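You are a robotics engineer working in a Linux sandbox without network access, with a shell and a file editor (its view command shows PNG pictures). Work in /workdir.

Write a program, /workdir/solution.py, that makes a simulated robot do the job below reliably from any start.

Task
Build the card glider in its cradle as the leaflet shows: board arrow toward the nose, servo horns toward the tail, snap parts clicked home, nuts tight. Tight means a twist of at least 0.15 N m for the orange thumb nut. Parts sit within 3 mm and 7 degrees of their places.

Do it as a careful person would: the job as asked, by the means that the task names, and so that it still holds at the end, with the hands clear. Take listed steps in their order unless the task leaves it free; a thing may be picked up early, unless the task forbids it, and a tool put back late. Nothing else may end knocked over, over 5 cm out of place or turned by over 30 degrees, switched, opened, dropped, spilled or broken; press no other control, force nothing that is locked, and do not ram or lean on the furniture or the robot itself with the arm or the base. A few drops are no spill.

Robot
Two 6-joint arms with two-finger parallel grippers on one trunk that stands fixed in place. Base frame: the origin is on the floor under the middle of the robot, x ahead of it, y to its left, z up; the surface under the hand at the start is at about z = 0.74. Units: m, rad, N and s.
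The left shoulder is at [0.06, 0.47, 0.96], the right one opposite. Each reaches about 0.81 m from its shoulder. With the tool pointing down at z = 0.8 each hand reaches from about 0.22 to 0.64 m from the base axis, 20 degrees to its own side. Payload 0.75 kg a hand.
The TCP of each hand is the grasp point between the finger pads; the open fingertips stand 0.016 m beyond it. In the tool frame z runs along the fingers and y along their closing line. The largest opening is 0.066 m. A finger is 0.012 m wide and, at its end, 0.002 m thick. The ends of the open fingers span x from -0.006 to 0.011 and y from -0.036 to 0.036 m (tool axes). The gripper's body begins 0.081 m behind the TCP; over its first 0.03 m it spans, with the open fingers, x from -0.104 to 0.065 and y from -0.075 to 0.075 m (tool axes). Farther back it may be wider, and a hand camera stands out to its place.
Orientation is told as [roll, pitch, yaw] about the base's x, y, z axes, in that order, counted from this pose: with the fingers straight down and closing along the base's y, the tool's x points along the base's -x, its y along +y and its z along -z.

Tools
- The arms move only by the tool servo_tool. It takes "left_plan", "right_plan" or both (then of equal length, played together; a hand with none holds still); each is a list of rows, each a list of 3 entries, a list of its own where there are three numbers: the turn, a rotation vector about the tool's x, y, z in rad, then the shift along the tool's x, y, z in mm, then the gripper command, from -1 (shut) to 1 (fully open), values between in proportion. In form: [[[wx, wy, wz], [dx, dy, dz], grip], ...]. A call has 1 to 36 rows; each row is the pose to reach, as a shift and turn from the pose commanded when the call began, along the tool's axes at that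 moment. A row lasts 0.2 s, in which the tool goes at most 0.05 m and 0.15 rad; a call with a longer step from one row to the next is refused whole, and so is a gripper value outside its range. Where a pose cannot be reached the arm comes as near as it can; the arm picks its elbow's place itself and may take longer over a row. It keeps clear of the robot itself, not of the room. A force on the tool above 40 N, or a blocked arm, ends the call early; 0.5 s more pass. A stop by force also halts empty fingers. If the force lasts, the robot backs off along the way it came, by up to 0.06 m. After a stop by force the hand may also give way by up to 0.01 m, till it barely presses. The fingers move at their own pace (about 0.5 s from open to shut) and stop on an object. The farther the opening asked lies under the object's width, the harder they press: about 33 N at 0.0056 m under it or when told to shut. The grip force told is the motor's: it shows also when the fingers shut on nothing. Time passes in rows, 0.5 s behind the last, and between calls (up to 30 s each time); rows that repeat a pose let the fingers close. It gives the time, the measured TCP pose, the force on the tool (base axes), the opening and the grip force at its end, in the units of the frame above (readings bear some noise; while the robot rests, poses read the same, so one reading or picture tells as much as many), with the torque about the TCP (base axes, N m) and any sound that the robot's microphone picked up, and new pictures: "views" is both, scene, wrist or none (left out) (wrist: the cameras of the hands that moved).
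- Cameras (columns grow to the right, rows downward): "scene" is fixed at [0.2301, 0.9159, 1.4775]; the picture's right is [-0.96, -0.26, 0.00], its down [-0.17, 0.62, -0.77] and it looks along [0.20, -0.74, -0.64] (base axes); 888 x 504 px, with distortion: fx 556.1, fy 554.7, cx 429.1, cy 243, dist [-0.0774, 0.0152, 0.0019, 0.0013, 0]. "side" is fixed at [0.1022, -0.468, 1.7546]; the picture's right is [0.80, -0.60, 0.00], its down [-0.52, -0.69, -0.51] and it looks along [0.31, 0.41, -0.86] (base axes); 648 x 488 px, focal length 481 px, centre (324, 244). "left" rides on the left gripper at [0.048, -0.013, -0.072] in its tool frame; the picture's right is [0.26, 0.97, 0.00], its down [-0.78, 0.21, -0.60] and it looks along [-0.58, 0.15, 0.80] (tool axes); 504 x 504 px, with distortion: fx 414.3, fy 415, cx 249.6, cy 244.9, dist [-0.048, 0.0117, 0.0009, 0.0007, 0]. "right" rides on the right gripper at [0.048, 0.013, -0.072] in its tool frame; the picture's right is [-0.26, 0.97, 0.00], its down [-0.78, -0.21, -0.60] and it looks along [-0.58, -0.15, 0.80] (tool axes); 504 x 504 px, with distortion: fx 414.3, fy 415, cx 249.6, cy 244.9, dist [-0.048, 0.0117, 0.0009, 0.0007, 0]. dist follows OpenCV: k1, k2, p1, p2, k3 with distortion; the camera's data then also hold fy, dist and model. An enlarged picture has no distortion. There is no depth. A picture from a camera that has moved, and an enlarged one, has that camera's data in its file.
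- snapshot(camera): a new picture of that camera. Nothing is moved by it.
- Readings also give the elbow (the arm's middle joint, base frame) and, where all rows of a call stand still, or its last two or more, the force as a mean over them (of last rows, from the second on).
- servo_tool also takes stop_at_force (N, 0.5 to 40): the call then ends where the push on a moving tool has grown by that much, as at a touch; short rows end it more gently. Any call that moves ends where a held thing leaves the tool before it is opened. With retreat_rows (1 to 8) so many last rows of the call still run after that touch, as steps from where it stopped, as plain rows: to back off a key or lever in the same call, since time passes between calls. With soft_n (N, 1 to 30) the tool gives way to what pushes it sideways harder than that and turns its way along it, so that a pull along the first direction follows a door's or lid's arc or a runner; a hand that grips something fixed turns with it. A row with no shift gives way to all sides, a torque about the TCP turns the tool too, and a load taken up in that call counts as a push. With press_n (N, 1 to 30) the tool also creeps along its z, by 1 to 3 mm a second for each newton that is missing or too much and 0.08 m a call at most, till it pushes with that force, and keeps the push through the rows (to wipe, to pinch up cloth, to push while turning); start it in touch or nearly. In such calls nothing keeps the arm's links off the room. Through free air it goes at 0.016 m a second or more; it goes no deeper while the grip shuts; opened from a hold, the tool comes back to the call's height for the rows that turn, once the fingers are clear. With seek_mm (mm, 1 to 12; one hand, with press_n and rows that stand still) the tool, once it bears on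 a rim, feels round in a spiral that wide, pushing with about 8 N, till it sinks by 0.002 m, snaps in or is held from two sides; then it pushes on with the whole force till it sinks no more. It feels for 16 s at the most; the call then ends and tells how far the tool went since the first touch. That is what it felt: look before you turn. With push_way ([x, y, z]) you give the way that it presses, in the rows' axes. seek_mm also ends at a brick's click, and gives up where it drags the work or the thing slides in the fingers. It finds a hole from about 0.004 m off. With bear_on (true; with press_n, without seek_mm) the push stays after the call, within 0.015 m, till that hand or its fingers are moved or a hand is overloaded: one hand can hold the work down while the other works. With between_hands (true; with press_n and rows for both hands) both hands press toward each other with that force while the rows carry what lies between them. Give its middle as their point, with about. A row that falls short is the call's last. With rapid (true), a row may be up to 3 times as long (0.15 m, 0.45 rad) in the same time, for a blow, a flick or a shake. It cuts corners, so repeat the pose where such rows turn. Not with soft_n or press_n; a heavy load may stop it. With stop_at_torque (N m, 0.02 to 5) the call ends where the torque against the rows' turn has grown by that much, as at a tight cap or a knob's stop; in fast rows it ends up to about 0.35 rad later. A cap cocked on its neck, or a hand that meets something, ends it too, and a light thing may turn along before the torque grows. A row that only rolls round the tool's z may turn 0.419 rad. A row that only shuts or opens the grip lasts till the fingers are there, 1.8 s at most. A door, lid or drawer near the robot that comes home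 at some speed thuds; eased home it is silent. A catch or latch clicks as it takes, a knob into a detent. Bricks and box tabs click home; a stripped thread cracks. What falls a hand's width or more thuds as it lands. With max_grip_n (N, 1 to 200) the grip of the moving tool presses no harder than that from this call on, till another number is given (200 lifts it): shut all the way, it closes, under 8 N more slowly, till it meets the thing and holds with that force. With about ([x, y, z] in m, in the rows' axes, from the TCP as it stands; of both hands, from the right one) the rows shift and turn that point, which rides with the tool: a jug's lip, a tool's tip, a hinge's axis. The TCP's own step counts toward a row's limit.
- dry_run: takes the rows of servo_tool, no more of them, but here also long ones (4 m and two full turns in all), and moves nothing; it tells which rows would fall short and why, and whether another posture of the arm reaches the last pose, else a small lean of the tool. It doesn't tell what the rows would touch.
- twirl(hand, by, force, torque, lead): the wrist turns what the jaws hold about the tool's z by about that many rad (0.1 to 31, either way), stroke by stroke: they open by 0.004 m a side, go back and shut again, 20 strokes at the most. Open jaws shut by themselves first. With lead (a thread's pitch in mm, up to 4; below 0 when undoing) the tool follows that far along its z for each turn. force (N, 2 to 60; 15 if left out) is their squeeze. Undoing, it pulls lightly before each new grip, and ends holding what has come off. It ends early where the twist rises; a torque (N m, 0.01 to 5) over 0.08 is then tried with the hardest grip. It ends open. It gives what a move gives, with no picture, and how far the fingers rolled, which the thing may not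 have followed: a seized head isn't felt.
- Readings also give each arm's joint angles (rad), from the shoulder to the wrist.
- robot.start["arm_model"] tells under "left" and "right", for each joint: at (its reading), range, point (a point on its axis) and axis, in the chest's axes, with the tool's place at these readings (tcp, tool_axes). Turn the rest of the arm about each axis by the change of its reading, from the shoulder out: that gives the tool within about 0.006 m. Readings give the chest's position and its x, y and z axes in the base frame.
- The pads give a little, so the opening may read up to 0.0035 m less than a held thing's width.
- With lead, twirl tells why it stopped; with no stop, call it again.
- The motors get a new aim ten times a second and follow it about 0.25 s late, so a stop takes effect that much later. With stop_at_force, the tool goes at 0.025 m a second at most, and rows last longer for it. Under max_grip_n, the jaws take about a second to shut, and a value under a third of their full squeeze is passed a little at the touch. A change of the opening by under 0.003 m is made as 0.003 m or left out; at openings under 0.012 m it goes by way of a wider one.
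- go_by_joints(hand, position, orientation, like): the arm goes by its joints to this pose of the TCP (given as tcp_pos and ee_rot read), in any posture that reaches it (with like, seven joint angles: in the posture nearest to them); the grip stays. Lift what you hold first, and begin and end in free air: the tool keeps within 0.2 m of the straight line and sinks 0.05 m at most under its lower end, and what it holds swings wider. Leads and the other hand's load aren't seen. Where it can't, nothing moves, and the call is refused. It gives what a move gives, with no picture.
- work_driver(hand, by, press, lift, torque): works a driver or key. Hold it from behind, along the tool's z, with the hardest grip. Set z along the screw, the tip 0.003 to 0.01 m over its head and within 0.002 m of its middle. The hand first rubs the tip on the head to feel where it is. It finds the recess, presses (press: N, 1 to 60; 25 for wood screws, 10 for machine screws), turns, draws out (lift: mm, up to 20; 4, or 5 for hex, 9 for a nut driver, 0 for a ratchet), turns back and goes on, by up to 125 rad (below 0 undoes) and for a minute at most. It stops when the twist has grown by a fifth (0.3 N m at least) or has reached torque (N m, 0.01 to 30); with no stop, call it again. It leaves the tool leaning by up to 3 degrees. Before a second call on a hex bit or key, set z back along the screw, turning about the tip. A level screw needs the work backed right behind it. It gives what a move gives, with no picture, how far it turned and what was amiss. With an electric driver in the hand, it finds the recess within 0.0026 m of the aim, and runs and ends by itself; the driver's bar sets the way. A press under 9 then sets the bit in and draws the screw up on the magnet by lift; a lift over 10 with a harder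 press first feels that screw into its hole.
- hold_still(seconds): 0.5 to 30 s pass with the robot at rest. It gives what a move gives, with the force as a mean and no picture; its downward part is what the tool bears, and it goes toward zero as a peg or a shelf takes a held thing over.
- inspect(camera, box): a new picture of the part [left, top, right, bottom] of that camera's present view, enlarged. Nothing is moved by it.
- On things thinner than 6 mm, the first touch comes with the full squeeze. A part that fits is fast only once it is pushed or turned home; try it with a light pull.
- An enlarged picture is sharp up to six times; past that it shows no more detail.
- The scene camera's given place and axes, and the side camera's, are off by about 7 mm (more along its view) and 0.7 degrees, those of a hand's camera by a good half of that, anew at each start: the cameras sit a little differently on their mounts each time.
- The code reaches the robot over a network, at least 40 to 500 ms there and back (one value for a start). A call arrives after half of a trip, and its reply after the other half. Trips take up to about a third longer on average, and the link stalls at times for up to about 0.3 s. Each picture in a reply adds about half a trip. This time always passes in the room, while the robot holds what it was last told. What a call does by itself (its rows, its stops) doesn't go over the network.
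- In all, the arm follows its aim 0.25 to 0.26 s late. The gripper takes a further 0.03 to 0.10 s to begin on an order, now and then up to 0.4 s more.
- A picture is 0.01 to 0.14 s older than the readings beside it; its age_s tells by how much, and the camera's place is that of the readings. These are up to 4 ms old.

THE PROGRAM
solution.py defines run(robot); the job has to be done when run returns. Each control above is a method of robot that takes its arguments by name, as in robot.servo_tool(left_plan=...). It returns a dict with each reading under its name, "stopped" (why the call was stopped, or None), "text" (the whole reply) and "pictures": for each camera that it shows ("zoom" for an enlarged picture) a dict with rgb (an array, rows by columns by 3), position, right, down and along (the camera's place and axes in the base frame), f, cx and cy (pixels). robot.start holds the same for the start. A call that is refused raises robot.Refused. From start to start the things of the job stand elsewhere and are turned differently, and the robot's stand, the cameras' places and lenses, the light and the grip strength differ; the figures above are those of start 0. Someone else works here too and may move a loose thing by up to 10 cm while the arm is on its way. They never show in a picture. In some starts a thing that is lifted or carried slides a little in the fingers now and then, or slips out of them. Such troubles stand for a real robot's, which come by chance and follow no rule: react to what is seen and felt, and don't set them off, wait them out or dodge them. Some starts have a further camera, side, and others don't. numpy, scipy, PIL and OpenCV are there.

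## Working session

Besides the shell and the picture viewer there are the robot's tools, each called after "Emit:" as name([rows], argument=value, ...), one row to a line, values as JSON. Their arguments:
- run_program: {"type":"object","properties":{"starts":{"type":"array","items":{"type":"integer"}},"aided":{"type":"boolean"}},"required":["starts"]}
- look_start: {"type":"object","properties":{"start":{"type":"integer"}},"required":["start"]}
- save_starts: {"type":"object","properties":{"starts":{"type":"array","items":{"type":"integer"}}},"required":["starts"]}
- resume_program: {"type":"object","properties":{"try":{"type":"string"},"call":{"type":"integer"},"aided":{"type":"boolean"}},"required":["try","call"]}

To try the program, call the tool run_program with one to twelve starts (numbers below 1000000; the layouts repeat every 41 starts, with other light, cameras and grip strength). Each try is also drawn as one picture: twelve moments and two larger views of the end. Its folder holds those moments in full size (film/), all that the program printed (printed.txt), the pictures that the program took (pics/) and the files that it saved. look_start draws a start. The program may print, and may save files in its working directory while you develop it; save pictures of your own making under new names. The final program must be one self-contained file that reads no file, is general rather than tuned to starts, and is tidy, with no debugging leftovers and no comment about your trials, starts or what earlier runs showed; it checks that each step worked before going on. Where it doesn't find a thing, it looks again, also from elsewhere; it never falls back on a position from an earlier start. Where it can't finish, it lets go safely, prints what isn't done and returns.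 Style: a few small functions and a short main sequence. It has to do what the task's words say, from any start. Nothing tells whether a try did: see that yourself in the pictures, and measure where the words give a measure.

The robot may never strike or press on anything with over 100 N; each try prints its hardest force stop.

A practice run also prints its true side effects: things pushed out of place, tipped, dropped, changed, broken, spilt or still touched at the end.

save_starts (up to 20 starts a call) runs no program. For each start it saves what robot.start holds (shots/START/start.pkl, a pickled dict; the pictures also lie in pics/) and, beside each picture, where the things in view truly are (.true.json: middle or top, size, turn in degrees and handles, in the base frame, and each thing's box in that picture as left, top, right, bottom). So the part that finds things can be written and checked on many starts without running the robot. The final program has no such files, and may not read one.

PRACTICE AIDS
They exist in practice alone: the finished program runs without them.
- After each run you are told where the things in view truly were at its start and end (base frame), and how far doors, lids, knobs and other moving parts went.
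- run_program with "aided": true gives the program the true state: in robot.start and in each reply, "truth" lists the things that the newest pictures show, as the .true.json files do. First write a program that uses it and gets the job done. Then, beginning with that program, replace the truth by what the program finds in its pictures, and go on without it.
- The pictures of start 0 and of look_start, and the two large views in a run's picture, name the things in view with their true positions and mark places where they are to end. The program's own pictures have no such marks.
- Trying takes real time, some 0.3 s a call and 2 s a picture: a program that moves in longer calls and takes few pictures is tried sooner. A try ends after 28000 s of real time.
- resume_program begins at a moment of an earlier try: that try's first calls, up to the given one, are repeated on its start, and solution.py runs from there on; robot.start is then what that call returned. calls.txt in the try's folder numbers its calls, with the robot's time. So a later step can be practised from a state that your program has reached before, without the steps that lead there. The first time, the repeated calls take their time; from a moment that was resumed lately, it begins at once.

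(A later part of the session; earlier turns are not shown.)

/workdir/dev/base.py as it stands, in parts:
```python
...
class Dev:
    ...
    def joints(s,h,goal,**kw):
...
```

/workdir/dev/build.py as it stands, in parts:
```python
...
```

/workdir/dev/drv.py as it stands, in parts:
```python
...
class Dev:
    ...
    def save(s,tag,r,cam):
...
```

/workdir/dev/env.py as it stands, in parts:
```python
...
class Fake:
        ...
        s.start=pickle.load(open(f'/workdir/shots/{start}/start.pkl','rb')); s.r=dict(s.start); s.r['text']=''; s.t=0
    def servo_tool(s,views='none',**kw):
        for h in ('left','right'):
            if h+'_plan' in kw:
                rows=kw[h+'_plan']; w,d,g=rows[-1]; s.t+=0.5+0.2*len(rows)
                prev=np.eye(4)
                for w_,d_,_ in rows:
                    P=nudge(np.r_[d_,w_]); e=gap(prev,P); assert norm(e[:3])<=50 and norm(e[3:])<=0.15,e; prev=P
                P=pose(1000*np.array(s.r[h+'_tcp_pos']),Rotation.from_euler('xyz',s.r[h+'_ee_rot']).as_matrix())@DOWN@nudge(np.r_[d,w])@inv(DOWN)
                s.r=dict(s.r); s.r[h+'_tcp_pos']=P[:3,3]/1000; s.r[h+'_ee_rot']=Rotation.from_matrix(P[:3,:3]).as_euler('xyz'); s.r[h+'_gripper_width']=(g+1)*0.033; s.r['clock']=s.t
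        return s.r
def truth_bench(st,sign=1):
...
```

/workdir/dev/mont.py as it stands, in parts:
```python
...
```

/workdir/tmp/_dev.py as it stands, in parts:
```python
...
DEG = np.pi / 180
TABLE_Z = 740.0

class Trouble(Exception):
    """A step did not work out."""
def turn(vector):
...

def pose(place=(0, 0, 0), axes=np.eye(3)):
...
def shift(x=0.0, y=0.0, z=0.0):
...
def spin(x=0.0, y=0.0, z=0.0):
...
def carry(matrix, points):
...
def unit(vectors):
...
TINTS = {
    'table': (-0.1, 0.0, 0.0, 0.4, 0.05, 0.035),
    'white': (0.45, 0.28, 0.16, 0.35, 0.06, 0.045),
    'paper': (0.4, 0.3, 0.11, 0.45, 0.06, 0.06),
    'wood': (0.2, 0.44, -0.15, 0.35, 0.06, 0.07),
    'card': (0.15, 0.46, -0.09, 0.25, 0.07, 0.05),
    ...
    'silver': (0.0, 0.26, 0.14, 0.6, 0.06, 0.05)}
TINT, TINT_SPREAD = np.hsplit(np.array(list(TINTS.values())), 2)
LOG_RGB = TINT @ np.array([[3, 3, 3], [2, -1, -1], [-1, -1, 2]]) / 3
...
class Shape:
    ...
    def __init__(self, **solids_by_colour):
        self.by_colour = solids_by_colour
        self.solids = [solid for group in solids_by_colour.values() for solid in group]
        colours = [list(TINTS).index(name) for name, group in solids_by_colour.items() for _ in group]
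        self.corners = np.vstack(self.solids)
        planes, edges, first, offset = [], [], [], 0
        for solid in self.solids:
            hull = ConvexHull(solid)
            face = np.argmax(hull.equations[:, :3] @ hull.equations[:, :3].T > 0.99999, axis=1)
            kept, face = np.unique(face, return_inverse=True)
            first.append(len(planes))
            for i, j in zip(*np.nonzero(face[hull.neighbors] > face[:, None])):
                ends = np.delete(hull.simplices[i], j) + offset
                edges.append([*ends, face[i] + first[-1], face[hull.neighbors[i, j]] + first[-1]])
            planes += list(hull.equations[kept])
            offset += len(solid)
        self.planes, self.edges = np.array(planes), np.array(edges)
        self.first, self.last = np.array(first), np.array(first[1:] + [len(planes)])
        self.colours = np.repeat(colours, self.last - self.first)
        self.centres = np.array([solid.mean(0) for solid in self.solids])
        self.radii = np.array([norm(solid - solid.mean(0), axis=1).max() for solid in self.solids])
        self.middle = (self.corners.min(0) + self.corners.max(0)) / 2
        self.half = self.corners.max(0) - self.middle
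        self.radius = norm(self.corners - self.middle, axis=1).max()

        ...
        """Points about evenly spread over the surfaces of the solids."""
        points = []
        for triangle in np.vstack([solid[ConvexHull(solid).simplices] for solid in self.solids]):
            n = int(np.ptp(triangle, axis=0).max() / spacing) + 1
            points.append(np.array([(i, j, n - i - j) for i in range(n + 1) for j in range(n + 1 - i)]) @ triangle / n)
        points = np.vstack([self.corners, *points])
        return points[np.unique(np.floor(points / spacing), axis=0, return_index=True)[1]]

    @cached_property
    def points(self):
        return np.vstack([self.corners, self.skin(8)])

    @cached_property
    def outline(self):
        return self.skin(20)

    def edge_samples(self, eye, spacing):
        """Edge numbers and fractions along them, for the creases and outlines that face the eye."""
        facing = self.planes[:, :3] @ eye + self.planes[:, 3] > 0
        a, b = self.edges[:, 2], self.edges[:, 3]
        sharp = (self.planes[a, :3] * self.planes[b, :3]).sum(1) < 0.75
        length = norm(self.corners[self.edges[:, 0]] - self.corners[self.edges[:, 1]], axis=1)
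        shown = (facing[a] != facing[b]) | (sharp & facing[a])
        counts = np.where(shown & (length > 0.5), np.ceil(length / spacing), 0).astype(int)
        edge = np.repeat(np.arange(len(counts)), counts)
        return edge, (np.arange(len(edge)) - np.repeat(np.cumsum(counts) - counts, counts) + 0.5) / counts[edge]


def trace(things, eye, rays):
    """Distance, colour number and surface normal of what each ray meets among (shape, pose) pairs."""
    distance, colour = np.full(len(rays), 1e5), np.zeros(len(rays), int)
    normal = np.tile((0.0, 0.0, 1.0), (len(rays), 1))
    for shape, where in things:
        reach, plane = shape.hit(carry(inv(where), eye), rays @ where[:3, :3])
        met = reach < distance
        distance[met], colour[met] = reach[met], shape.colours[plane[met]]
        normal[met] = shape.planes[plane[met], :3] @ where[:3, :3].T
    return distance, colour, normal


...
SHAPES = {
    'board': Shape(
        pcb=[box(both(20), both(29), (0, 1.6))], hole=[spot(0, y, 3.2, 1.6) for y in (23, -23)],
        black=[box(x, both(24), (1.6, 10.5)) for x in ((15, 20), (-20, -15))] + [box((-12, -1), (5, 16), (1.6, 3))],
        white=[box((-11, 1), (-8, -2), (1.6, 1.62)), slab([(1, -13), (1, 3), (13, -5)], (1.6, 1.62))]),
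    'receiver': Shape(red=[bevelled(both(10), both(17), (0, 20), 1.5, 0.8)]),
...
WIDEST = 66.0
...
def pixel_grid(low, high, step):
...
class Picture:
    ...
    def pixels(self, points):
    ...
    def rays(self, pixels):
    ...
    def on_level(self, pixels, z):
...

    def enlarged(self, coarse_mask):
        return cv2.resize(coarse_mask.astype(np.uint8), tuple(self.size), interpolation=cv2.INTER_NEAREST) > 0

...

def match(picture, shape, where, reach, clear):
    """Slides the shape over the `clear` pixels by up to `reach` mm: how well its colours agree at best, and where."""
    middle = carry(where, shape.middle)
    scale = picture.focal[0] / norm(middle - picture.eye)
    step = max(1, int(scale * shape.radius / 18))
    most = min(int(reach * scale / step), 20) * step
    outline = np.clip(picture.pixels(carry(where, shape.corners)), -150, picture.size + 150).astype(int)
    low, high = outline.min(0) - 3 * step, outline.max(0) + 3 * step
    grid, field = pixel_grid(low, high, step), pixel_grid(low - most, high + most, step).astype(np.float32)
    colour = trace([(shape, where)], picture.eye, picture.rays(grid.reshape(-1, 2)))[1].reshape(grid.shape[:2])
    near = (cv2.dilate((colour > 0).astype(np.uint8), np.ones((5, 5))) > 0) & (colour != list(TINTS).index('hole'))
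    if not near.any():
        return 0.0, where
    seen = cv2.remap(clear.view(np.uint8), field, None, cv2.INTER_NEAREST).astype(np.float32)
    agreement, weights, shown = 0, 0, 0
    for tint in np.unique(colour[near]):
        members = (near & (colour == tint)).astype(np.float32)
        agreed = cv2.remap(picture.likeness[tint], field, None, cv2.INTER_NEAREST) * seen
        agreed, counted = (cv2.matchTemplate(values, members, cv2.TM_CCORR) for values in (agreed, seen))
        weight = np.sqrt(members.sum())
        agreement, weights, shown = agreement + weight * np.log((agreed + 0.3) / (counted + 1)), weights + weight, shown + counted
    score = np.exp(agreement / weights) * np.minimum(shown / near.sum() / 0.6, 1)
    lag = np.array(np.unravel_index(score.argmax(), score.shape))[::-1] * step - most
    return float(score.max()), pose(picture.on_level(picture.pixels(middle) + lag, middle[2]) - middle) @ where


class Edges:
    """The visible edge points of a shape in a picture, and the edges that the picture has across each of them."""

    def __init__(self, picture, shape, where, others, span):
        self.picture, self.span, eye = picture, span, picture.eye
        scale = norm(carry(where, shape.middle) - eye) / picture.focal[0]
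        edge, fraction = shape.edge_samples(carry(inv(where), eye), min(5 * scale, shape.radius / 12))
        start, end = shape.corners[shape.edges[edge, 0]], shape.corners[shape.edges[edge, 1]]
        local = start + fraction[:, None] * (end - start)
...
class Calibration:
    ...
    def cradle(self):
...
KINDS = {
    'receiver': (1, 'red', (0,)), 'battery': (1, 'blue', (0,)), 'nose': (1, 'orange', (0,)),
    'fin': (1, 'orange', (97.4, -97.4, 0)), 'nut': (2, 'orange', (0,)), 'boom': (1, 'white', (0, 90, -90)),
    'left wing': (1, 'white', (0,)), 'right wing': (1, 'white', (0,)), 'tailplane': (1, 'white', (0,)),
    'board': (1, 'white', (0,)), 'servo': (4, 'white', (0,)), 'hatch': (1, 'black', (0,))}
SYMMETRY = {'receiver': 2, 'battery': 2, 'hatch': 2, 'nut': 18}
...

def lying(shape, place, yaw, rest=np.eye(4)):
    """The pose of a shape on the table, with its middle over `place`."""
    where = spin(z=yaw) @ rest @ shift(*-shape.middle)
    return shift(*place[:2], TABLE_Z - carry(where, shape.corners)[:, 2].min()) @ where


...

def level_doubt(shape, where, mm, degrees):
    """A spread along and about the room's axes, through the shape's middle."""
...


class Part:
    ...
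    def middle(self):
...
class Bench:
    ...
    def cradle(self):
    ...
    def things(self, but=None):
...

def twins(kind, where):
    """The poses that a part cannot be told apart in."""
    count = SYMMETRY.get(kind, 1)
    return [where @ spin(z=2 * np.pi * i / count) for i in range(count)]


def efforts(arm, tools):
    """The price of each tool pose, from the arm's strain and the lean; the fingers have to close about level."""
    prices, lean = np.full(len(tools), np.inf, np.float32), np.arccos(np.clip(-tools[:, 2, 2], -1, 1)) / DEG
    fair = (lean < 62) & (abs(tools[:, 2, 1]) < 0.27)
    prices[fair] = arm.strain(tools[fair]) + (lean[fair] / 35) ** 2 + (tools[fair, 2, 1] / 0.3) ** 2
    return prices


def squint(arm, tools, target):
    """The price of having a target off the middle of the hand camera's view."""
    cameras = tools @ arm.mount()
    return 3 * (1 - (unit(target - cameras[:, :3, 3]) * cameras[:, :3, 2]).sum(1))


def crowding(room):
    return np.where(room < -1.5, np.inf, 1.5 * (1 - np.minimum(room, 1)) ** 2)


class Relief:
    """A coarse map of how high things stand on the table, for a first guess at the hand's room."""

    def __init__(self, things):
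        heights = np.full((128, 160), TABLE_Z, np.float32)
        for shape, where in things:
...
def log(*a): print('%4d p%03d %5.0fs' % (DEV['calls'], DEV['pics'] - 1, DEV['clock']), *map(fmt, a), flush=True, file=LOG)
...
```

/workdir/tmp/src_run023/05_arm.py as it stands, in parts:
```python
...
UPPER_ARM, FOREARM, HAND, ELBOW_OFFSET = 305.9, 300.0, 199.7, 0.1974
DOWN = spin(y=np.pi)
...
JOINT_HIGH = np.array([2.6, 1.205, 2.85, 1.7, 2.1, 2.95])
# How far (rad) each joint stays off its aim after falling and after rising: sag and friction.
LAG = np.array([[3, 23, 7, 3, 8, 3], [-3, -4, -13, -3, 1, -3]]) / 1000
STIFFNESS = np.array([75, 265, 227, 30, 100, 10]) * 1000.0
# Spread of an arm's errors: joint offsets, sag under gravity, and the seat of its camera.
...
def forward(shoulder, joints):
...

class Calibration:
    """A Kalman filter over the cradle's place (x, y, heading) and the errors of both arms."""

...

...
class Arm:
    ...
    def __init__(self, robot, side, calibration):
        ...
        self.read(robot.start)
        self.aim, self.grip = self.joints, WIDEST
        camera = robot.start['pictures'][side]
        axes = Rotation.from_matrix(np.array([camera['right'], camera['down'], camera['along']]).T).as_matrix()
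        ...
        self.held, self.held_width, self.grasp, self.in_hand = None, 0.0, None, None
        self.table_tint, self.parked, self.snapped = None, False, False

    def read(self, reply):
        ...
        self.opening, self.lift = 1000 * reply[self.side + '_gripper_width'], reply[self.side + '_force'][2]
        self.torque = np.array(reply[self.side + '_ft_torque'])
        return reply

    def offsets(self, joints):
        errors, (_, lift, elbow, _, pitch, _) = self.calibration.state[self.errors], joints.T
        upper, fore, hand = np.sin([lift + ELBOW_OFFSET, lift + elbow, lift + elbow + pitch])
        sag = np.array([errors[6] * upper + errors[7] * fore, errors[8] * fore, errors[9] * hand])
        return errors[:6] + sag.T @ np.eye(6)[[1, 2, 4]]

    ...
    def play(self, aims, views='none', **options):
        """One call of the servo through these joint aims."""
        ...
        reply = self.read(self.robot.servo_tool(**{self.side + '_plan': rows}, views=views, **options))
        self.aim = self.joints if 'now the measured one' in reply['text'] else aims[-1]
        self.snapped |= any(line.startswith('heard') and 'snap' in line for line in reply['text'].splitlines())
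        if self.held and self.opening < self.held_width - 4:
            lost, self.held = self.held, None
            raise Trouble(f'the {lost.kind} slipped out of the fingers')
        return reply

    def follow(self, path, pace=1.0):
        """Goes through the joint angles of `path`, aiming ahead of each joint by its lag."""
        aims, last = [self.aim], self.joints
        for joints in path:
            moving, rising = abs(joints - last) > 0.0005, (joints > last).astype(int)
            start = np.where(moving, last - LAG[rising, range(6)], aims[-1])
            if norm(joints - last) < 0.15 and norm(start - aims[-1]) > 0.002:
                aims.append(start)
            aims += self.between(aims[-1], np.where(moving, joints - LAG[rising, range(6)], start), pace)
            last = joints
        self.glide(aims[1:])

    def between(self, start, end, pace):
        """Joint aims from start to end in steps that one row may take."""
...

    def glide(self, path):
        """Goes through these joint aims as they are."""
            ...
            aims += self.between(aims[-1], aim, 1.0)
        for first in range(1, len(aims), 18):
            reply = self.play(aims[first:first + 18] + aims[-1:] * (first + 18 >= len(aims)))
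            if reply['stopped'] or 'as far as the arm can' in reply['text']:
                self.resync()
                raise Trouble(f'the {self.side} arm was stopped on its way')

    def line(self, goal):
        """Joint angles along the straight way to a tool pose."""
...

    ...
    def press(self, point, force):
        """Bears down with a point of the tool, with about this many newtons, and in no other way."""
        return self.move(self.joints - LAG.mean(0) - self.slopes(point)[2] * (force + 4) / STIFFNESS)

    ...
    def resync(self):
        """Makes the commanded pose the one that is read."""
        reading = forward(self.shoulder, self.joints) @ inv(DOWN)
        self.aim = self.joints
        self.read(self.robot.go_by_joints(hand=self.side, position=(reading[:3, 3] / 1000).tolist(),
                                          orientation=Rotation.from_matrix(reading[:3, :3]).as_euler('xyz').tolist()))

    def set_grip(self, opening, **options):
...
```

```bash
cd /workdir && cat > tmp/t21.py <<'E'
from env import *
def topview(things,cx,cy,half=170,k=1.6):
    n=int(2*half*k); u=(np.arange(n)+.5)/k-half
    X,Y=np.meshgrid(cx-u,cy-u,indexing='ij'); eye=np.array([cx,cy,20000.]); rays=unit(np.dstack([X,Y,X*0+760]).reshape(-1,3)-eye)
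    d,c,nm=trace(things,eye,rays); z=(eye[2]+d*rays[:,2]); rgb=np.clip(np.exp(LOG_RGB[c])*(70,110,90)*(0.6+0.4*nm[:,2:])*np.where(c>0,np.clip(0.8+(z-740)/150,0.8,1.3),1)[:,None],0,255)
    return Image.fromarray(rgb.reshape(n,n,3).astype(np.uint8))
if __name__=='__main__':
  for i,a in enumerate(sys.argv[1:]):
    st,kind=a.split(':'); b=truth_bench(int(st),1 if int(st)%2 else -1); p=next(p for p in b.loose if p.kind==kind)
    topview(b.things(),*p.middle[:2]).save(f'tmp/ov/top{i}.png'); print(a,p.middle,np.arctan2(p.where[1,0],p.where[0,0])/DEG,b.cradle[:2,3],b.leaflet[:2,3])
E
timeout 200 dev/py tmp/t21.py 7:receiver 13:battery; ls shots/7/pics shots/13/pics; dev/m 2 700 tmp/ov/top0.png tmp/ov/top1.png shots/7/pics/000_scene.png shots/13/pics/000_scene.png
```

```text
7:receiver [622.  26. 750.] -25.0 [460.  60.] [720.02  66.93]
13:battery [594. -29. 751.] 29.999999999999996 [410.  10.] [664.54  67.23]
shots/13/pics:
000_left.json
000_left.png
000_left.true.json
000_right.json
000_right.png
000_right.true.json
000_scene.json
000_scene.png
000_scene.true.json
000_side.json
000_side.png
000_side.true.json

shots/7/pics:
000_left.json
000_left.png
000_left.true.json
000_right.json
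000_right.png
000_right.true.json
000_scene.json
000_scene.png
000_scene.true.json
000_side.json
000_side.png
000_side.true.json
```

View /workdir/tmp/a.png

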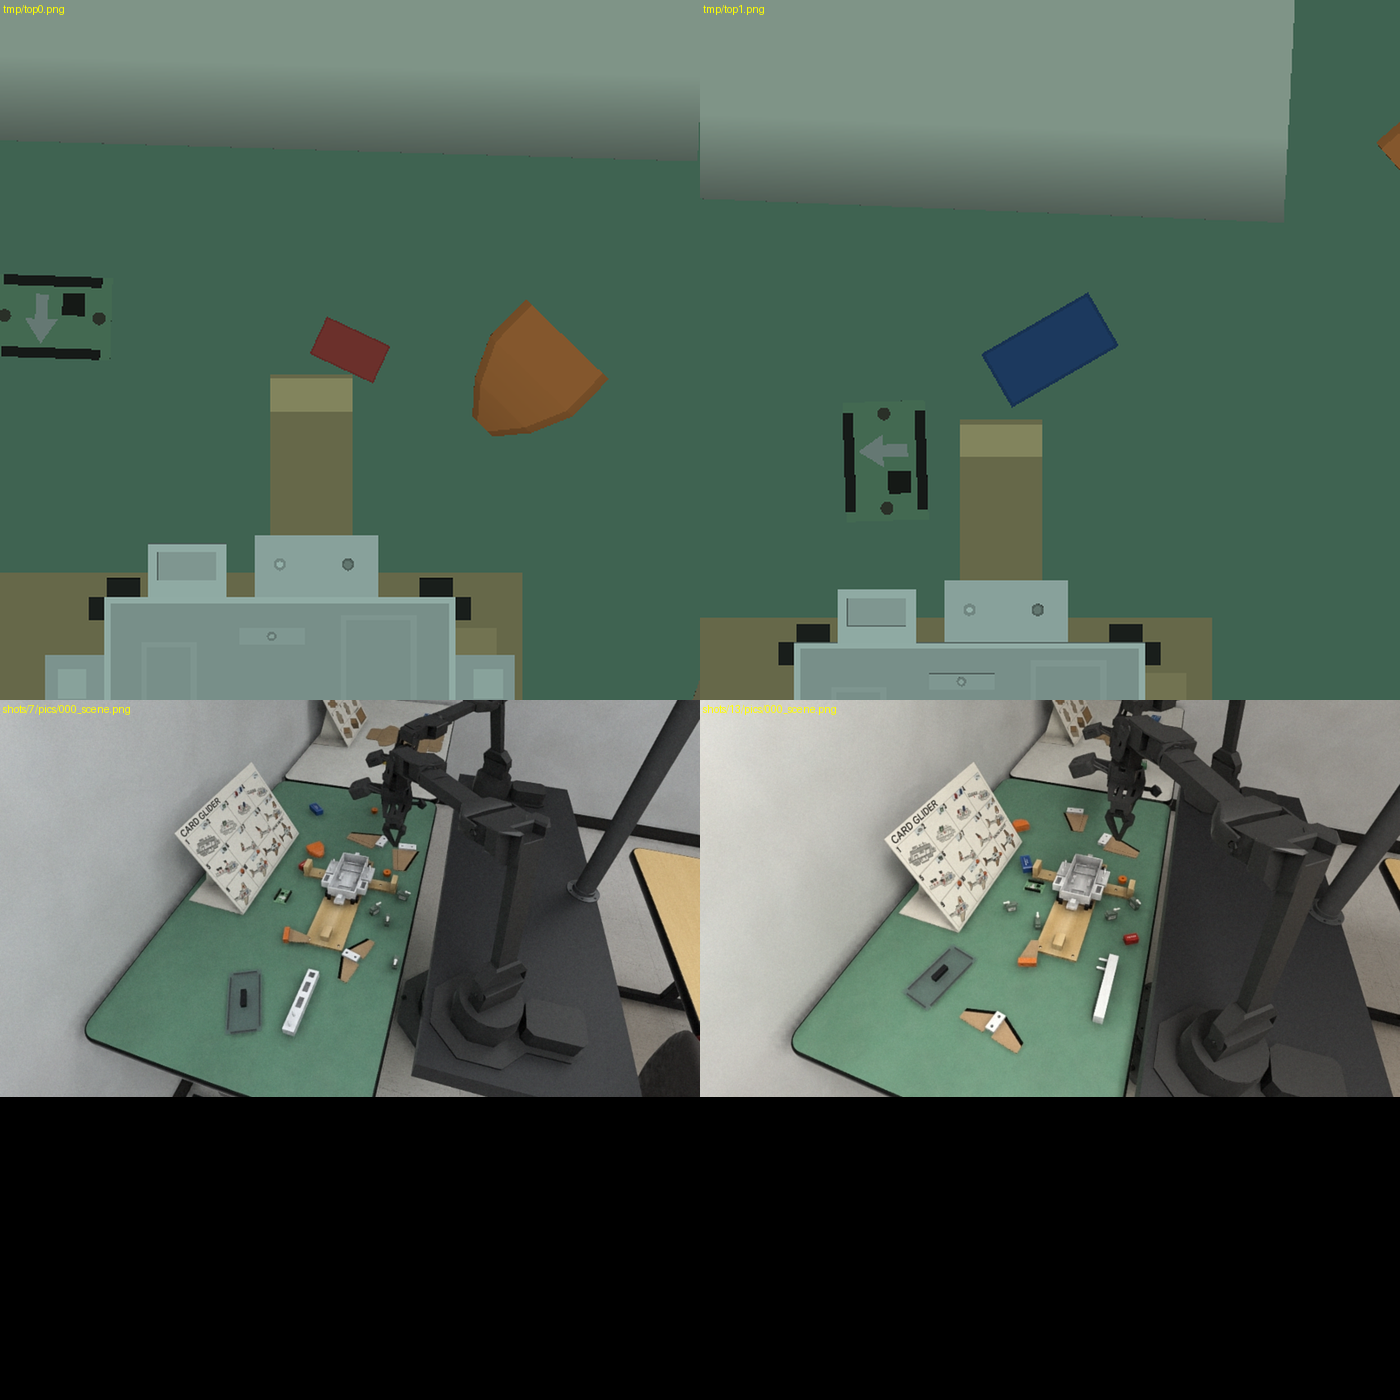

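```bash
cd /workdir && grep -h "s nut \|stroke\|FINAL nut" runs/023_start*/log.txt | cut -c1-200; grep -c "^start" tmp/plan_all.txt; grep "NONE\|missing \['" tmp/plan_all.txt; awk '{for(i=1;i<=NF;i++) if($i ~ /^c[0-9]/ && substr($i,2)+0>9) {print; break}}' tmp/plan_all.txt | cut -c1-150
```

```text
 610 p136  1128s FINAL nut 0.71 0.74 [-0.41 0.24 0.23 | 0.03 0.13 0.38] [-0.42 0.32 0.64 | 0.24 -0.15 3.06]
 610 p136  1128s stroke right 25 0.00 [0.77 0.94 0.87 | 0.24 76.08 -89.40] [0.77 0.94 0.87 | 0.24 76.08 90.60]
 613 p137  1133s nut 0.73 [-0.25 1.15 7.02 | 0.06 0.14 0.05]
 778 p145  1464s FINAL nut 0.71 0.71 [-0.41 0.14 0.13 | 0.29 -0.11 0.09] [-0.44 0.15 0.21 | 0.32 -0.14 0.39]
 778 p145  1464s stroke right 25 0.00 [0.94 0.65 1.43 | 0.26 60.82 -89.96] [0.94 0.65 1.43 | 0.26 60.82 90.04]
 781 p146  1470s nut 0.86 [0.10 -0.92 7.23 | -0.10 0.06 -0.01]
 763 p158  1417s FINAL nut 0.74 0.74 [-0.13 -0.20 0.23 | 0.19 0.01 -0.08] [-0.28 -0.15 0.56 | 0.43 0.37 -0.26]
 763 p158  1417s stroke left 13 30.00 [-0.88 0.97 0.90 | 25.15 57.15 -64.64] [-0.62 0.95 0.94 | -31.77 55.10 65.75]
 767 p159  1429s nut 0.72 [-0.74 0.86 6.62 | 0.03 0.10 0.07]
 776 p159  1447s stroke left 13 30.00 [-0.88 0.97 0.90 | 25.15 57.15 -64.64] [-0.62 0.95 0.94 | -31.77 55.10 65.75]
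 779 p160  1453s nut 0.72 [-0.84 0.42 7.02 | 0.01 0.16 0.01]
 785 p160  1464s stroke left 13 30.00 [-0.88 0.97 0.90 | 25.15 57.15 -64.64] [-0.62 0.95 0.94 | -31.77 55.10 65.75]
 788 p161  1469s nut 0.14 [1.04 2.37 3.82 | -0.07 0.04 0.00]
 844 p166  1558s FINAL nut 0.70 0.71 [-0.20 0.28 0.38 | 0.02 -0.35 0.33] [-0.19 0.37 0.89 | 0.16 -0.65 1.72]
 844 p166  1558s stroke right 13 15.00 [0.76 0.95 0.86 | 12.85 67.24 -55.64] [0.89 0.95 0.87 | -11.73 66.98 50.13]
 848 p167  1568s nut 0.83 [0.43 0.60 6.43 | 0.15 0.04 -0.01]
26
  7 receiver NONE 2.3s [622.  26.] col 4
  13 battery NONE 3.9s [594. -29.] col 6
  0 servo  10.6s [558.  81.] col 2 | l w13 c11.6 k27 l26 | l w13 c1.2 k0 l23
  11 left wing  1.7s [ 541. -228.] col 30 | r w60 c1.5 k0 l38 | r w60 c10.1 k0 l38
```

```bash
cd /workdir && python - <<'E'
import re
def sub(f,a,b,n=1):
    s=open(f).read(); assert s.count(a)>=1,(f,a); assert n==0 or s.count(a)==n,(f,a,s.count(a)); open(f,'w').write(s.replace(a,b))
f='src/05_arm.py'
sub(f,'''# How far (rad) each joint stays off its aim after falling and after rising: sag and friction.
LAG = np.array([[3, 23, 7, 3, 8, 3], [-3, -4, -13, -3, 1, -3]]) / 1000
''','''# How far (rad) friction keeps each joint behind its aim, and how far the weight of each link bends it.
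FRICTION = np.array([2.5, 14, 6, 3, 3, 3]) / 1000
SAG = np.array([[0, 20, 0, 0, 0, 0], [0, 5, 9.5, 0, 0, 0], [0, 0, 3, 0, 3, 0]]) / 1000
''')
sub(f,'''class Calibration:''','''def leverage(joints):
    """How far upper arm, forearm and hand stand out sideways, as shares of their lengths."""
    _, lift, elbow, _, pitch, _ = joints.T
    return np.sin([lift + ELBOW_OFFSET, lift + elbow, lift + elbow + pitch])


def idle_aim(joints):
    """The aims at which the motors just bear the arm's weight at these angles."""
    return joints - leverage(joints) @ SAG


class Calibration:''')
sub(f,'''        self.aim, self.grip = self.joints, WIDEST
''','')
sub(f,'''        self.table_tint, self.parked, self.snapped = None, False, False
''','''        self.grip, self.table_tint, self.parked, self.snapped = WIDEST, None, False, False
        self.resync()
''')
sub(f,'''        self.torque = np.array(reply[self.side + '_ft_torque'])
''','''        self.torque, self.posture = np.array(reply[self.side + '_ft_torque']), reply[self.side + '_joint angles']
''')
sub(f,'''        errors, (_, lift, elbow, _, pitch, _) = self.calibration.state[self.errors], joints.T
        upper, fore, hand = np.sin([lift + ELBOW_OFFSET, lift + elbow, lift + elbow + pitch])
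''','''        errors, (upper, fore, hand) = self.calibration.state[self.errors], leverage(joints)
''')
sub(f,'''        self.aim = self.joints if 'now the measured one' in reply['text'] else aims[-1]
        self.snapped |= any(line.startswith('heard') and 'snap' in line for line in reply['text'].splitlines())
        if self.held and self.opening < self.held_width - 4:
            lost, self.held = self.held, None
            raise Trouble(f'the {lost.kind} slipped out of the fingers')
        return reply
''','''        self.aim, self.halted = aims[-1], bool(reply['stopped']) or 'as far as the arm can' in reply['text']
        self.snapped |= any(line.startswith('heard') and 'snap' in line for line in reply['text'].splitlines())
        if self.halted:
            self.resync()
        if self.held and self.opening < self.held_width - 4:
            kind, self.held, self.held_width = self.held.kind, self.held if self.opening > 2 else None, self.opening
            raise Trouble(f'the {kind} slipped in the fingers')
        return reply
''')
sub(f,'''        """Goes through the joint angles of `path`, aiming ahead of each joint by its lag."""''','''        """Goes through the joint angles of `path`, aiming ahead of each joint that moves."""''')
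sub(f,'''            moving, rising = abs(joints - last) > 0.0005, (joints > last).astype(int)
            start = np.where(moving, last - LAG[rising, range(6)], aims[-1])
''','''            moving, lead = abs(joints - last) > 0.0005, np.sign(joints - last) * FRICTION
            start = np.where(moving, idle_aim(last) + lead, aims[-1])
''')
sub(f,'''np.where(moving, joints - LAG[rising, range(6)], start), pace)''','''np.where(moving, idle_aim(joints) + lead, start), pace)''')
sub(f,'''        self.glide(aims[1:])

''','''        for first in range(1, len(aims), 18):
            self.play(aims[first:first + 18] + aims[-1:] * (first + 18 >= len(aims)))
            if self.halted:
                raise Trouble(f'the {self.side} arm was stopped on its way')

''')
s=open(f).read(); a=s.index('    def glide('); b=s.index('    def line('); open(f,'w').write(s[:a]+s[b:])
sub(f,'''            if norm(joints - last) < 0.15 and norm(start - aims[-1]) > 0.002:
                aims.append(start)
''','''            if norm(joints - last) < 0.15 and norm(start - aims[-1]) > 0.002:
                aims += self.between(aims[-1], start, 1.0)
''')
sub(f,'self.joints - LAG.mean(0)','idle_aim(self.joints)',2)
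sub(f,'''        """Makes the commanded pose the one that is read."""
        reading = forward(self.shoulder, self.joints) @ inv(DOWN)
        self.aim = self.joints
        self.read(self.robot.go_by_joints(hand=self.side, position=(reading[:3, 3] / 1000).tolist(),
                                          orientation=Rotation.from_matrix(reading[:3, :3]).as_euler('xyz').tolist()))
''','''        """Commands the arm to stay where it is, so that its aim is known again."""
        self.aim = idle_aim(self.joints)
        wanted = forward(self.shoulder, self.aim) @ inv(DOWN)
        self.read(self.robot.go_by_joints(
            hand=self.side, position=(wanted[:3, 3] / 1000).tolist(), like=list(self.posture),
            orientation=Rotation.from_matrix(wanted[:3, :3]).as_euler('xyz').tolist()))
''')
sub(f,'''self.grip, self.table_tint, self.parked, self.snapped = WIDEST, None, False, False''','''self.grip, self.table_tint, self.parked, self.snapped, self.halted = WIDEST, None, False, False, False''')
sub('dev/env.py','''    def servo_tool(s,views''','''    def go_by_joints(s,**kw): return s.r
    def servo_tool(s,views''')
E
grep -n "go_by_joints" -r runs/*/calls.txt | head -3; grep -n "go_by_joints" dev/*.py | head; grep -h "heard" runs/023_start*/log.txt | awk '{$1=$2=$3=""; print}' | sort | uniq -c
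```

```text
runs/003_start0/calls.txt:2:2 1.9 s go_by_joints
runs/011_start0/calls.txt:98:98 235.0 s go_by_joints
runs/011_start0/calls.txt:105:105 248.5 s go_by_joints
dev/base.py:34:        s.last=s.r.go_by_joints(hand=h,position=list(map(float,goal[:3,3])),orientation=list(map(float,R2rpy(goal[:3,:3]))),**kw)
dev/env.py:20:    def go_by_joints(s,**kw): return s.r
dev/m_j2.py:24:        arm.read(b.robot.go_by_joints(hand='left', position=(R[:3, 3] / 1000).tolist(), orientation=Rotation.from_matrix(R[:3, :3]).as_euler('xyz').tolist()))
     16    >> servo_tool None heard: snap
      1    >> servo_tool None heard: thud, thud
```

```bash
cd /workdir && cat > dev/sub.py <<'E'
def sub(f,a,b,n=1):
    f=f if '/' in f else __import__('glob').glob(f'/workdir/src/{f}_*.py')[0]
    s=open(f).read(); assert s.count(a)>=1,(f,a); assert n==0 or s.count(a)==n,(f,a,s.count(a)); open(f,'w').write(s.replace(a,b))
def between(f,a,b,new):
    """replace from the start of a up to (not including) b"""
    f=f if '/' in f else __import__('glob').glob(f'/workdir/src/{f}_*.py')[0]
    s=open(f).read(); assert s.count(a)==1,(f,a,s.count(a)); i=s.index(a); j=s.index(b,i+1) if b else len(s); open(f,'w').write(s[:i]+new+s[j:])
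E
dev/py - <<'E'
from sub import *
sub('02','''    def edge_samples(self''','''    @cached_property
    def balance(self):
        return np.average(self.centres, axis=0, weights=[ConvexHull(solid).volume for solid in self.solids])

    def tipping(self, rest, axis):
        """How far (degrees) the shape, lying in a rest, can be tipped about a level axis before it falls over."""
        arms = carry(rest, self.corners - self.balance)
        heights = [-(arms @ turn(axis * angle * DEG)[2]).min() for angle in range(90)]
        return np.argmax(np.diff([*heights, 0]) < 0)

    @cached_property
    def rests(self):
        """The turns at which the shape lies firmly on a table."""
        rests, axes = [], [turn((0, 0, angle * DEG))[0] for angle in range(0, 360, 45)]
        for down in np.unique(ConvexHull(self.corners).equations[:, :3].round(4), axis=0):
            rest = spin(*unit(np.cross(down, (0, 0, -1)) + (1e-6, 0, 0)) * np.arccos(-down[2]))
            if all(rest[2] @ other[2] < 0.97 for other in rests) and all(self.tipping(rest, axis) > 7 for axis in axes):
                rests.append(rest)
        return rests

    def edge_samples(self''')
E
cat > tmp/t22.py <<'E'
from env import *
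for k,s in SHAPES.items():
    t=time.time(); R=s.rests
    print(k,s.balance.round(1),len(R),'%.1fs'%(time.time()-t),[(tuple((-r[2,:3]).round(2)+0),min(s.tipping(r,turn((0,0,a*DEG))[0]) for a in range(0,360,45))) for r in R][:9])
E
timeout 200 dev/py tmp/t22.py | sed 's/np.float64//g;s/np.int64//g;s/[()]//g'
```

```text
board [-0.1  0.2  3.6] 4 0.2s [-1.0, 0.0, 0.0, 10, 0.0, 0.0, -1.0, 80, 0.0, 0.0, 1.0, 71, 1.0, 0.0, 0.0, 10]
receiver [ 0.   0.  10.2] 6 0.3s [-1.0, 0.0, 0.0, 41, 0.0, -1.0, 0.0, 27, 0.0, 0.0, -1.0, 40, 0.0, 0.0, 1.0, 43, 0.0, 1.0, 0.0, 27, 1.0, 0.0, 0.0, 41]
battery [ 0.  0. 11.] 6 0.3s [-1.0, 0.0, 0.0, 32, 0.0, -1.0, 0.0, 18, 0.0, 0.0, -1.0, 58, 0.0, 0.0, 1.0, 58, 0.0, 1.0, 0.0, 18, 1.0, 0.0, 0.0, 32]
boom [-5.  -0.  10.7] 6 0.4s [-1.0, 0.0, 0.0, 8, 0.0, -1.0, 0.0, 37, 0.0, 0.0, -1.0, 53, 0.0, 1.0, 0.0, 37, 0.15, -0.15, 0.98, 10, 0.15, 0.15, 0.98, 10]
servo [-0.4 -0.  14.4] 6 0.6s [-0.96, 0.0, -0.27, 21, 0.0, -1.0, 0.0, 69, 0.0, 1.0, 0.0, 69, 0.0, 0.0, -1.0, 21, 0.41, 0.0, 0.91, 21, 0.96, 0.0, -0.27, 20]
tailplane [-7.1  0.   2.8] 2 0.2s [0.0, 0.0, 1.0, 89, 0.0, 0.0, -1.0, 84]
fin [-2.7  0.  19. ] 7 0.3s [-1.0, 0.0, -0.06, 24, -0.88, -0.47, 0.0, 12, -0.88, 0.47, 0.0, 12, 0.0, 0.0, -1.0, 25, 0.0, -0.99, 0.13, 70, 0.0, 0.99, 0.13, 70, 0.9, 0.0, 0.43, 24]
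left wing [-6.9 39.5  3. ] 3 0.3s [0.0, 0.0, -1.0, 86, 0.0, 0.06, 1.0, 85, 0.93, 0.36, 0.0, 22]
right wing [ -6.9 -39.5   3. ] 3 0.3s [0.0, -0.06, 1.0, 85, 0.0, 0.0, -1.0, 86, 0.93, -0.36, 0.0, 22]
nut [-0.   0.  10.7] 34 1.1s [-0.99, -0.16, 0.0, 12, -0.99, 0.16, 0.0, 12, -0.89, -0.45, 0.0, 15, -0.89, 0.45, 0.0, 15, -0.76, -0.12, -0.64, 8, -0.73, 0.2, -0.66, 8, -0.71, -0.71, 0.0, 9, -0.71, 0.71, 0.0, 9, -0.54, -0.54, -0.65, 9]
hatch [0.  0.  8.9] 2 0.3s [0.0, 0.0, -1.0, 85, 0.0, 0.0, 1.0, 20]
nose [2.8 0.  9.7] 7 0.5s [-1.0, 0.0, 0.0, 17, 0.0, 0.0, -1.0, 73, 0.24, 0.0, 0.97, 71, 0.41, -0.91, 0.0, 14, 0.41, 0.91, 0.0, 14, 0.65, -0.76, 0.0, 8, 0.65, 0.76, 0.0, 8]
```

```bash
cd /workdir && dev/py - <<'E'
from sub import *
between('02','''    @cached_property
    def balance''','    def edge_samples(self','''    @cached_property
    def balance(self):
        """The centre of mass, if all is equally dense."""
        faces = [solid[ConvexHull(solid).simplices] - solid.mean(0) for solid in self.solids]
        middles = np.vstack([centre + face.sum(1) / 4 for centre, face in zip(self.centres, faces)])
        return np.average(middles, axis=0, weights=abs(np.linalg.det(np.vstack(faces))))

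    def tipping(self, rest, axis):
        """By how many degrees the shape, lying in a rest, can be tipped about a level axis before it falls over."""
        arms = carry(rest, self.corners - self.balance)
        heights = [-(arms @ turn(axis * angle * DEG)[2]).min() for angle in range(90)]
        return np.argmax(np.diff([*heights, 0]) < 0)

''')
between('06','def lying(','def level_doubt','''def twins(kind, where):
    """The poses that a part cannot be told apart in."""
    count = SYMMETRY.get(kind, 1)
    return [where @ spin(z=2 * np.pi * i / count) for i in range(count)]


def lying(shape, place, yaw, rest=np.eye(4), floor=TABLE_Z):
    """The pose of a shape on a level floor, with its centre of mass over `place`."""
    where = spin(z=yaw) @ rest @ shift(*-shape.balance)
    return shift(*place[:2], floor - carry(where, shape.corners)[:, 2].min()) @ where


def usual_rests(kind):
    return [spin(x=roll * DEG) for roll in KINDS[kind][2]]


@lru_cache(None)
def all_rests(kind):
    """The turns at which a part lies firmly on a table, upright first."""
    shape, rests, axes = SHAPES[kind], [np.eye(4)], [turn((0, 0, angle * DEG))[0] for angle in range(0, 360, 45)]
    for down in np.unique(ConvexHull(shape.corners).equations[:, :3].round(4), axis=0):
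        rest = spin(*unit(np.cross(down, (0, 0, -1)) + (1e-6, 0, 0)) * np.arccos(-down[2]))
        if (all(twin[2, :3] @ other[2, :3] < 0.97 for twin in twins(kind, rest) for other in rests)
                and all(shape.tipping(rest, axis) > 8 for axis in axes)):
            rests.append(rest)
    return rests


''')
between('08','def twins(','def efforts(','')
E
cat > tmp/t22.py <<'E'
from env import *
for k,s in SHAPES.items():
    t=time.time(); R=all_rests(k)
    print(k,s.balance.round(1),len(R),'%.1fs'%(time.time()-t),[(list((-r[2,:3]).round(2)+0),min(s.tipping(r,turn((0,0,a*DEG))[0]) for a in range(0,360,45))) for r in R][:9])
E
timeout 200 dev/py tmp/t22.py | sed 's/np.float64//g;s/np.int64//g;s/[()]//g'
```

```text
board [-0.1  0.2  3.6] 4 0.1s [[0.0, 0.0, -1.0], 80, [-1.0, 0.0, 0.0], 10, [0.0, 0.0, 1.0], 71, [1.0, 0.0, 0.0], 10]
receiver [ 0.  -0.  10.1] 4 0.2s [[0.0, 0.0, -1.0], 40, [-1.0, 0.0, 0.0], 41, [0.0, -1.0, 0.0], 27, [0.0, 0.0, 1.0], 43]
battery [-0. -0. 11.] 4 0.2s [[0.0, 0.0, -1.0], 58, [-1.0, 0.0, 0.0], 32, [0.0, -1.0, 0.0], 18, [0.0, 0.0, 1.0], 58]
boom [-5.   0.  10.6] 5 0.4s [[0.0, 0.0, -1.0], 53, [0.0, -1.0, 0.0], 37, [0.0, 1.0, 0.0], 37, [0.15, -0.15, 0.98], 10, [0.15, 0.15, 0.98], 10]
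servo [-0.4 -0.  14.3] 6 0.6s [[0.0, 0.0, -1.0], 21, [-0.96, 0.0, -0.27], 21, [0.0, -1.0, 0.0], 69, [0.0, 1.0, 0.0], 69, [0.41, 0.0, 0.91], 20, [0.96, 0.0, -0.27], 20]
tailplane [-6.6 -0.   2.8] 2 0.2s [[0.0, 0.0, -1.0], 84, [0.0, 0.0, 1.0], 89]
fin [-2.3  0.  17.8] 7 0.3s [[0.0, 0.0, -1.0], 27, [-1.0, 0.0, -0.06], 24, [-0.88, -0.47, 0.0], 10, [-0.88, 0.47, 0.0], 10, [0.0, -0.99, 0.13], 70, [0.0, 0.99, 0.13], 70, [0.9, 0.0, 0.43], 24]
left wing [-6.3 35.4  3. ] 3 0.4s [[0.0, 0.0, -1.0], 86, [0.0, 0.06, 1.0], 85, [0.93, 0.36, 0.0], 19]
right wing [ -6.3 -35.4   3. ] 3 0.3s [[0.0, 0.0, -1.0], 86, [0.0, -0.06, 1.0], 85, [0.93, -0.36, 0.0], 19]
nut [ 0.   0.  10.7] 4 0.3s [[0.0, 0.0, -1.0], 32, [-0.99, -0.16, 0.0], 12, [-0.54, -0.54, -0.65], 9, [0.0, 0.0, 1.0], 59]
hatch [-0.  0.  9.] 2 0.2s [[0.0, 0.0, -1.0], 85, [0.0, 0.0, 1.0], 20]
nose [-6.3  0.  11.2] 4 0.4s [[0.0, 0.0, -1.0], 64, [-1.0, 0.0, 0.0], 26, [0.41, -0.91, 0.0], 17, [0.41, 0.91, 0.0], 17]
```

```bash
cd /workdir && dev/py - <<'E'
from sub import *
between('02','    def tipping(','    def edge_samples(self','''    def poise(self, where):
        """How high the centre of mass is above the lowest corner."""
        return carry(where, self.balance)[2] - carry(where, self.corners)[:, 2].min()

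''')
between('06','''    shape, rests, axes = SHAPES[kind]''','def level_doubt','''    shape, rests = SHAPES[kind], [np.eye(4)]
    tips = [spin(z=heading * DEG) @ spin(x=12 * DEG) @ spin(z=-heading * DEG) for heading in range(0, 360, 45)]
    for down in np.unique(ConvexHull(shape.corners).equations[:, :3].round(4), axis=0):
        rest = spin(*unit(np.cross(down, (0, 0, -1)) + (1e-6, 0, 0)) * np.arccos(-down[2]))
        if (all(twin[2, :3] @ other[2, :3] < 0.96 for twin in twins(kind, rest) for other in rests)
                and all(shape.poise(tip @ rest) > shape.poise(rest) for tip in tips)):
            rests.append(rest)
    return rests


''')
sub('02','''TINT, TINT_SPREAD = np''','''COLOUR = {name: number for number, name in enumerate(TINTS)}
TINT, TINT_SPREAD = np''')
sub('02','list(TINTS).index(name)','COLOUR[name]')
between('04','    def enlarged(','''    @cached_property
    def likeness''','''    def expected(self, things):
        """For each pixel, the distance and the colour number of the nearest of these things."""
        grid = pixel_grid((2, 2), self.size - 1, 4)
        return [cv2.resize(np.float32(values).reshape(grid.shape[:2]), tuple(self.size), interpolation=cv2.INTER_NEAREST)
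                for values in trace(things, self.eye, self.rays(grid.reshape(-1, 2)))[:2]]

    def depths(self, things):
        """How far the view is free of these things in and close to each pixel."""
        return np.pad(cv2.erode(self.expected(things)[0], np.ones((7, 7)))[1:-1, 1:-1], 1)

''')
between('04','def match(','class Edges','''def match(picture, shape, where, reach, depths):
    """Slides the shape over the picture by up to `reach` mm: how well its colours agree at best, and where."""
    middle = carry(where, shape.middle)
    distance = norm(middle - picture.eye)
    scale = picture.focal[0] / distance
    step = max(1, int(scale * shape.radius / 18))
    most = min(int(reach * scale / step), 20) * step
    outline = np.clip(picture.pixels(carry(where, shape.corners)), -150, picture.size + 150).astype(int)
    low, high = outline.min(0) - 3 * step, outline.max(0) + 3 * step
    grid, field = pixel_grid(low, high, step), pixel_grid(low - most, high + most, step).astype(np.float32)
    colour = trace([(shape, where)], picture.eye, picture.rays(grid.reshape(-1, 2)))[1].reshape(grid.shape[:2])
    near = (cv2.dilate(np.uint8(colour > 0), np.ones((5, 5))) > 0) & (colour != COLOUR['hole'])
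    if not near.any():
        return 0.0, where
    free, agreement, weights, shown = cv2.remap(depths, field, None, cv2.INTER_NEAREST), 0, 0, 0
    for tint in np.unique(colour[near]):
        members, seen = np.float32(near & (colour == tint)), np.float32(free > distance if tint else free >= FAR)
        agreed = cv2.remap(picture.likeness[tint], field, None, cv2.INTER_NEAREST) * seen
        agreed, counted = (cv2.matchTemplate(values, members, cv2.TM_CCORR) for values in (agreed, seen))
        weight = np.sqrt(members.sum())
        agreement += weight * np.log((np.maximum(agreed, 0) + 0.3) / (counted + 1) * (counted + 9) / (counted + 9))
        weights, shown = weights + weight, shown + counted
    score = np.exp(agreement / weights) * np.minimum(shown / near.sum() / 0.6, 1)
    lag = np.array(np.unravel_index(score.argmax(), score.shape))[::-1] * step - most
    return float(score.max()), pose(picture.on_level(picture.pixels(middle) + lag, middle[2]) - middle) @ where


''')
sub('01','TABLE_Z = 740.0','TABLE_Z, FAR = 740.0, 1e5')
sub('02','np.full(len(rays), 1e5)','np.full(len(rays), FAR)')
E
sed -n '/^def sight_cradle/,$p' src/06_bench.py | grep -n "clear" | cut -c1-150
```

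```text
11:        guesses = [match(picture, CRADLE, bench.cradle @ spin(z=yaw * DEG), 200, picture.clear) for yaw in range(-12, 13, 4)]
27:    guesses = [match(picture, LEAFLET, shift(640, 60, TABLE_Z) @ spin(z=yaw * DEG), 200, picture.clear)
44:def blobs(picture, colour, clear):
46:    mask = (picture.likeness[list(TINTS).index(colour)] > 0.5) & clear
54:def best_part(picture, kind, guesses, others, clear, reach=8):
57:    guesses = sorted((match(picture, shape, where, reach, clear) for where in guesses), key=lambda guess: -guess[0])
61:            parts.append(Part(kind, fit.where, np.sqrt(fit.score * match(picture, shape, fit.where, 0, clear)[0])))
78:        clear = picture.clear & ~picture.covered(others[1:], 4)
79:        for pixel, area in blobs(picture, colour, clear):
82:            parts = [best_part(picture, kind, poses_at(picture, kind, pixel), others, clear) for kind in kinds]
91:    rivals = [part for part in bench.loose if clearance([(part.shape, part.where)], carry(new.where, new.shape.points)).min() < -2
```

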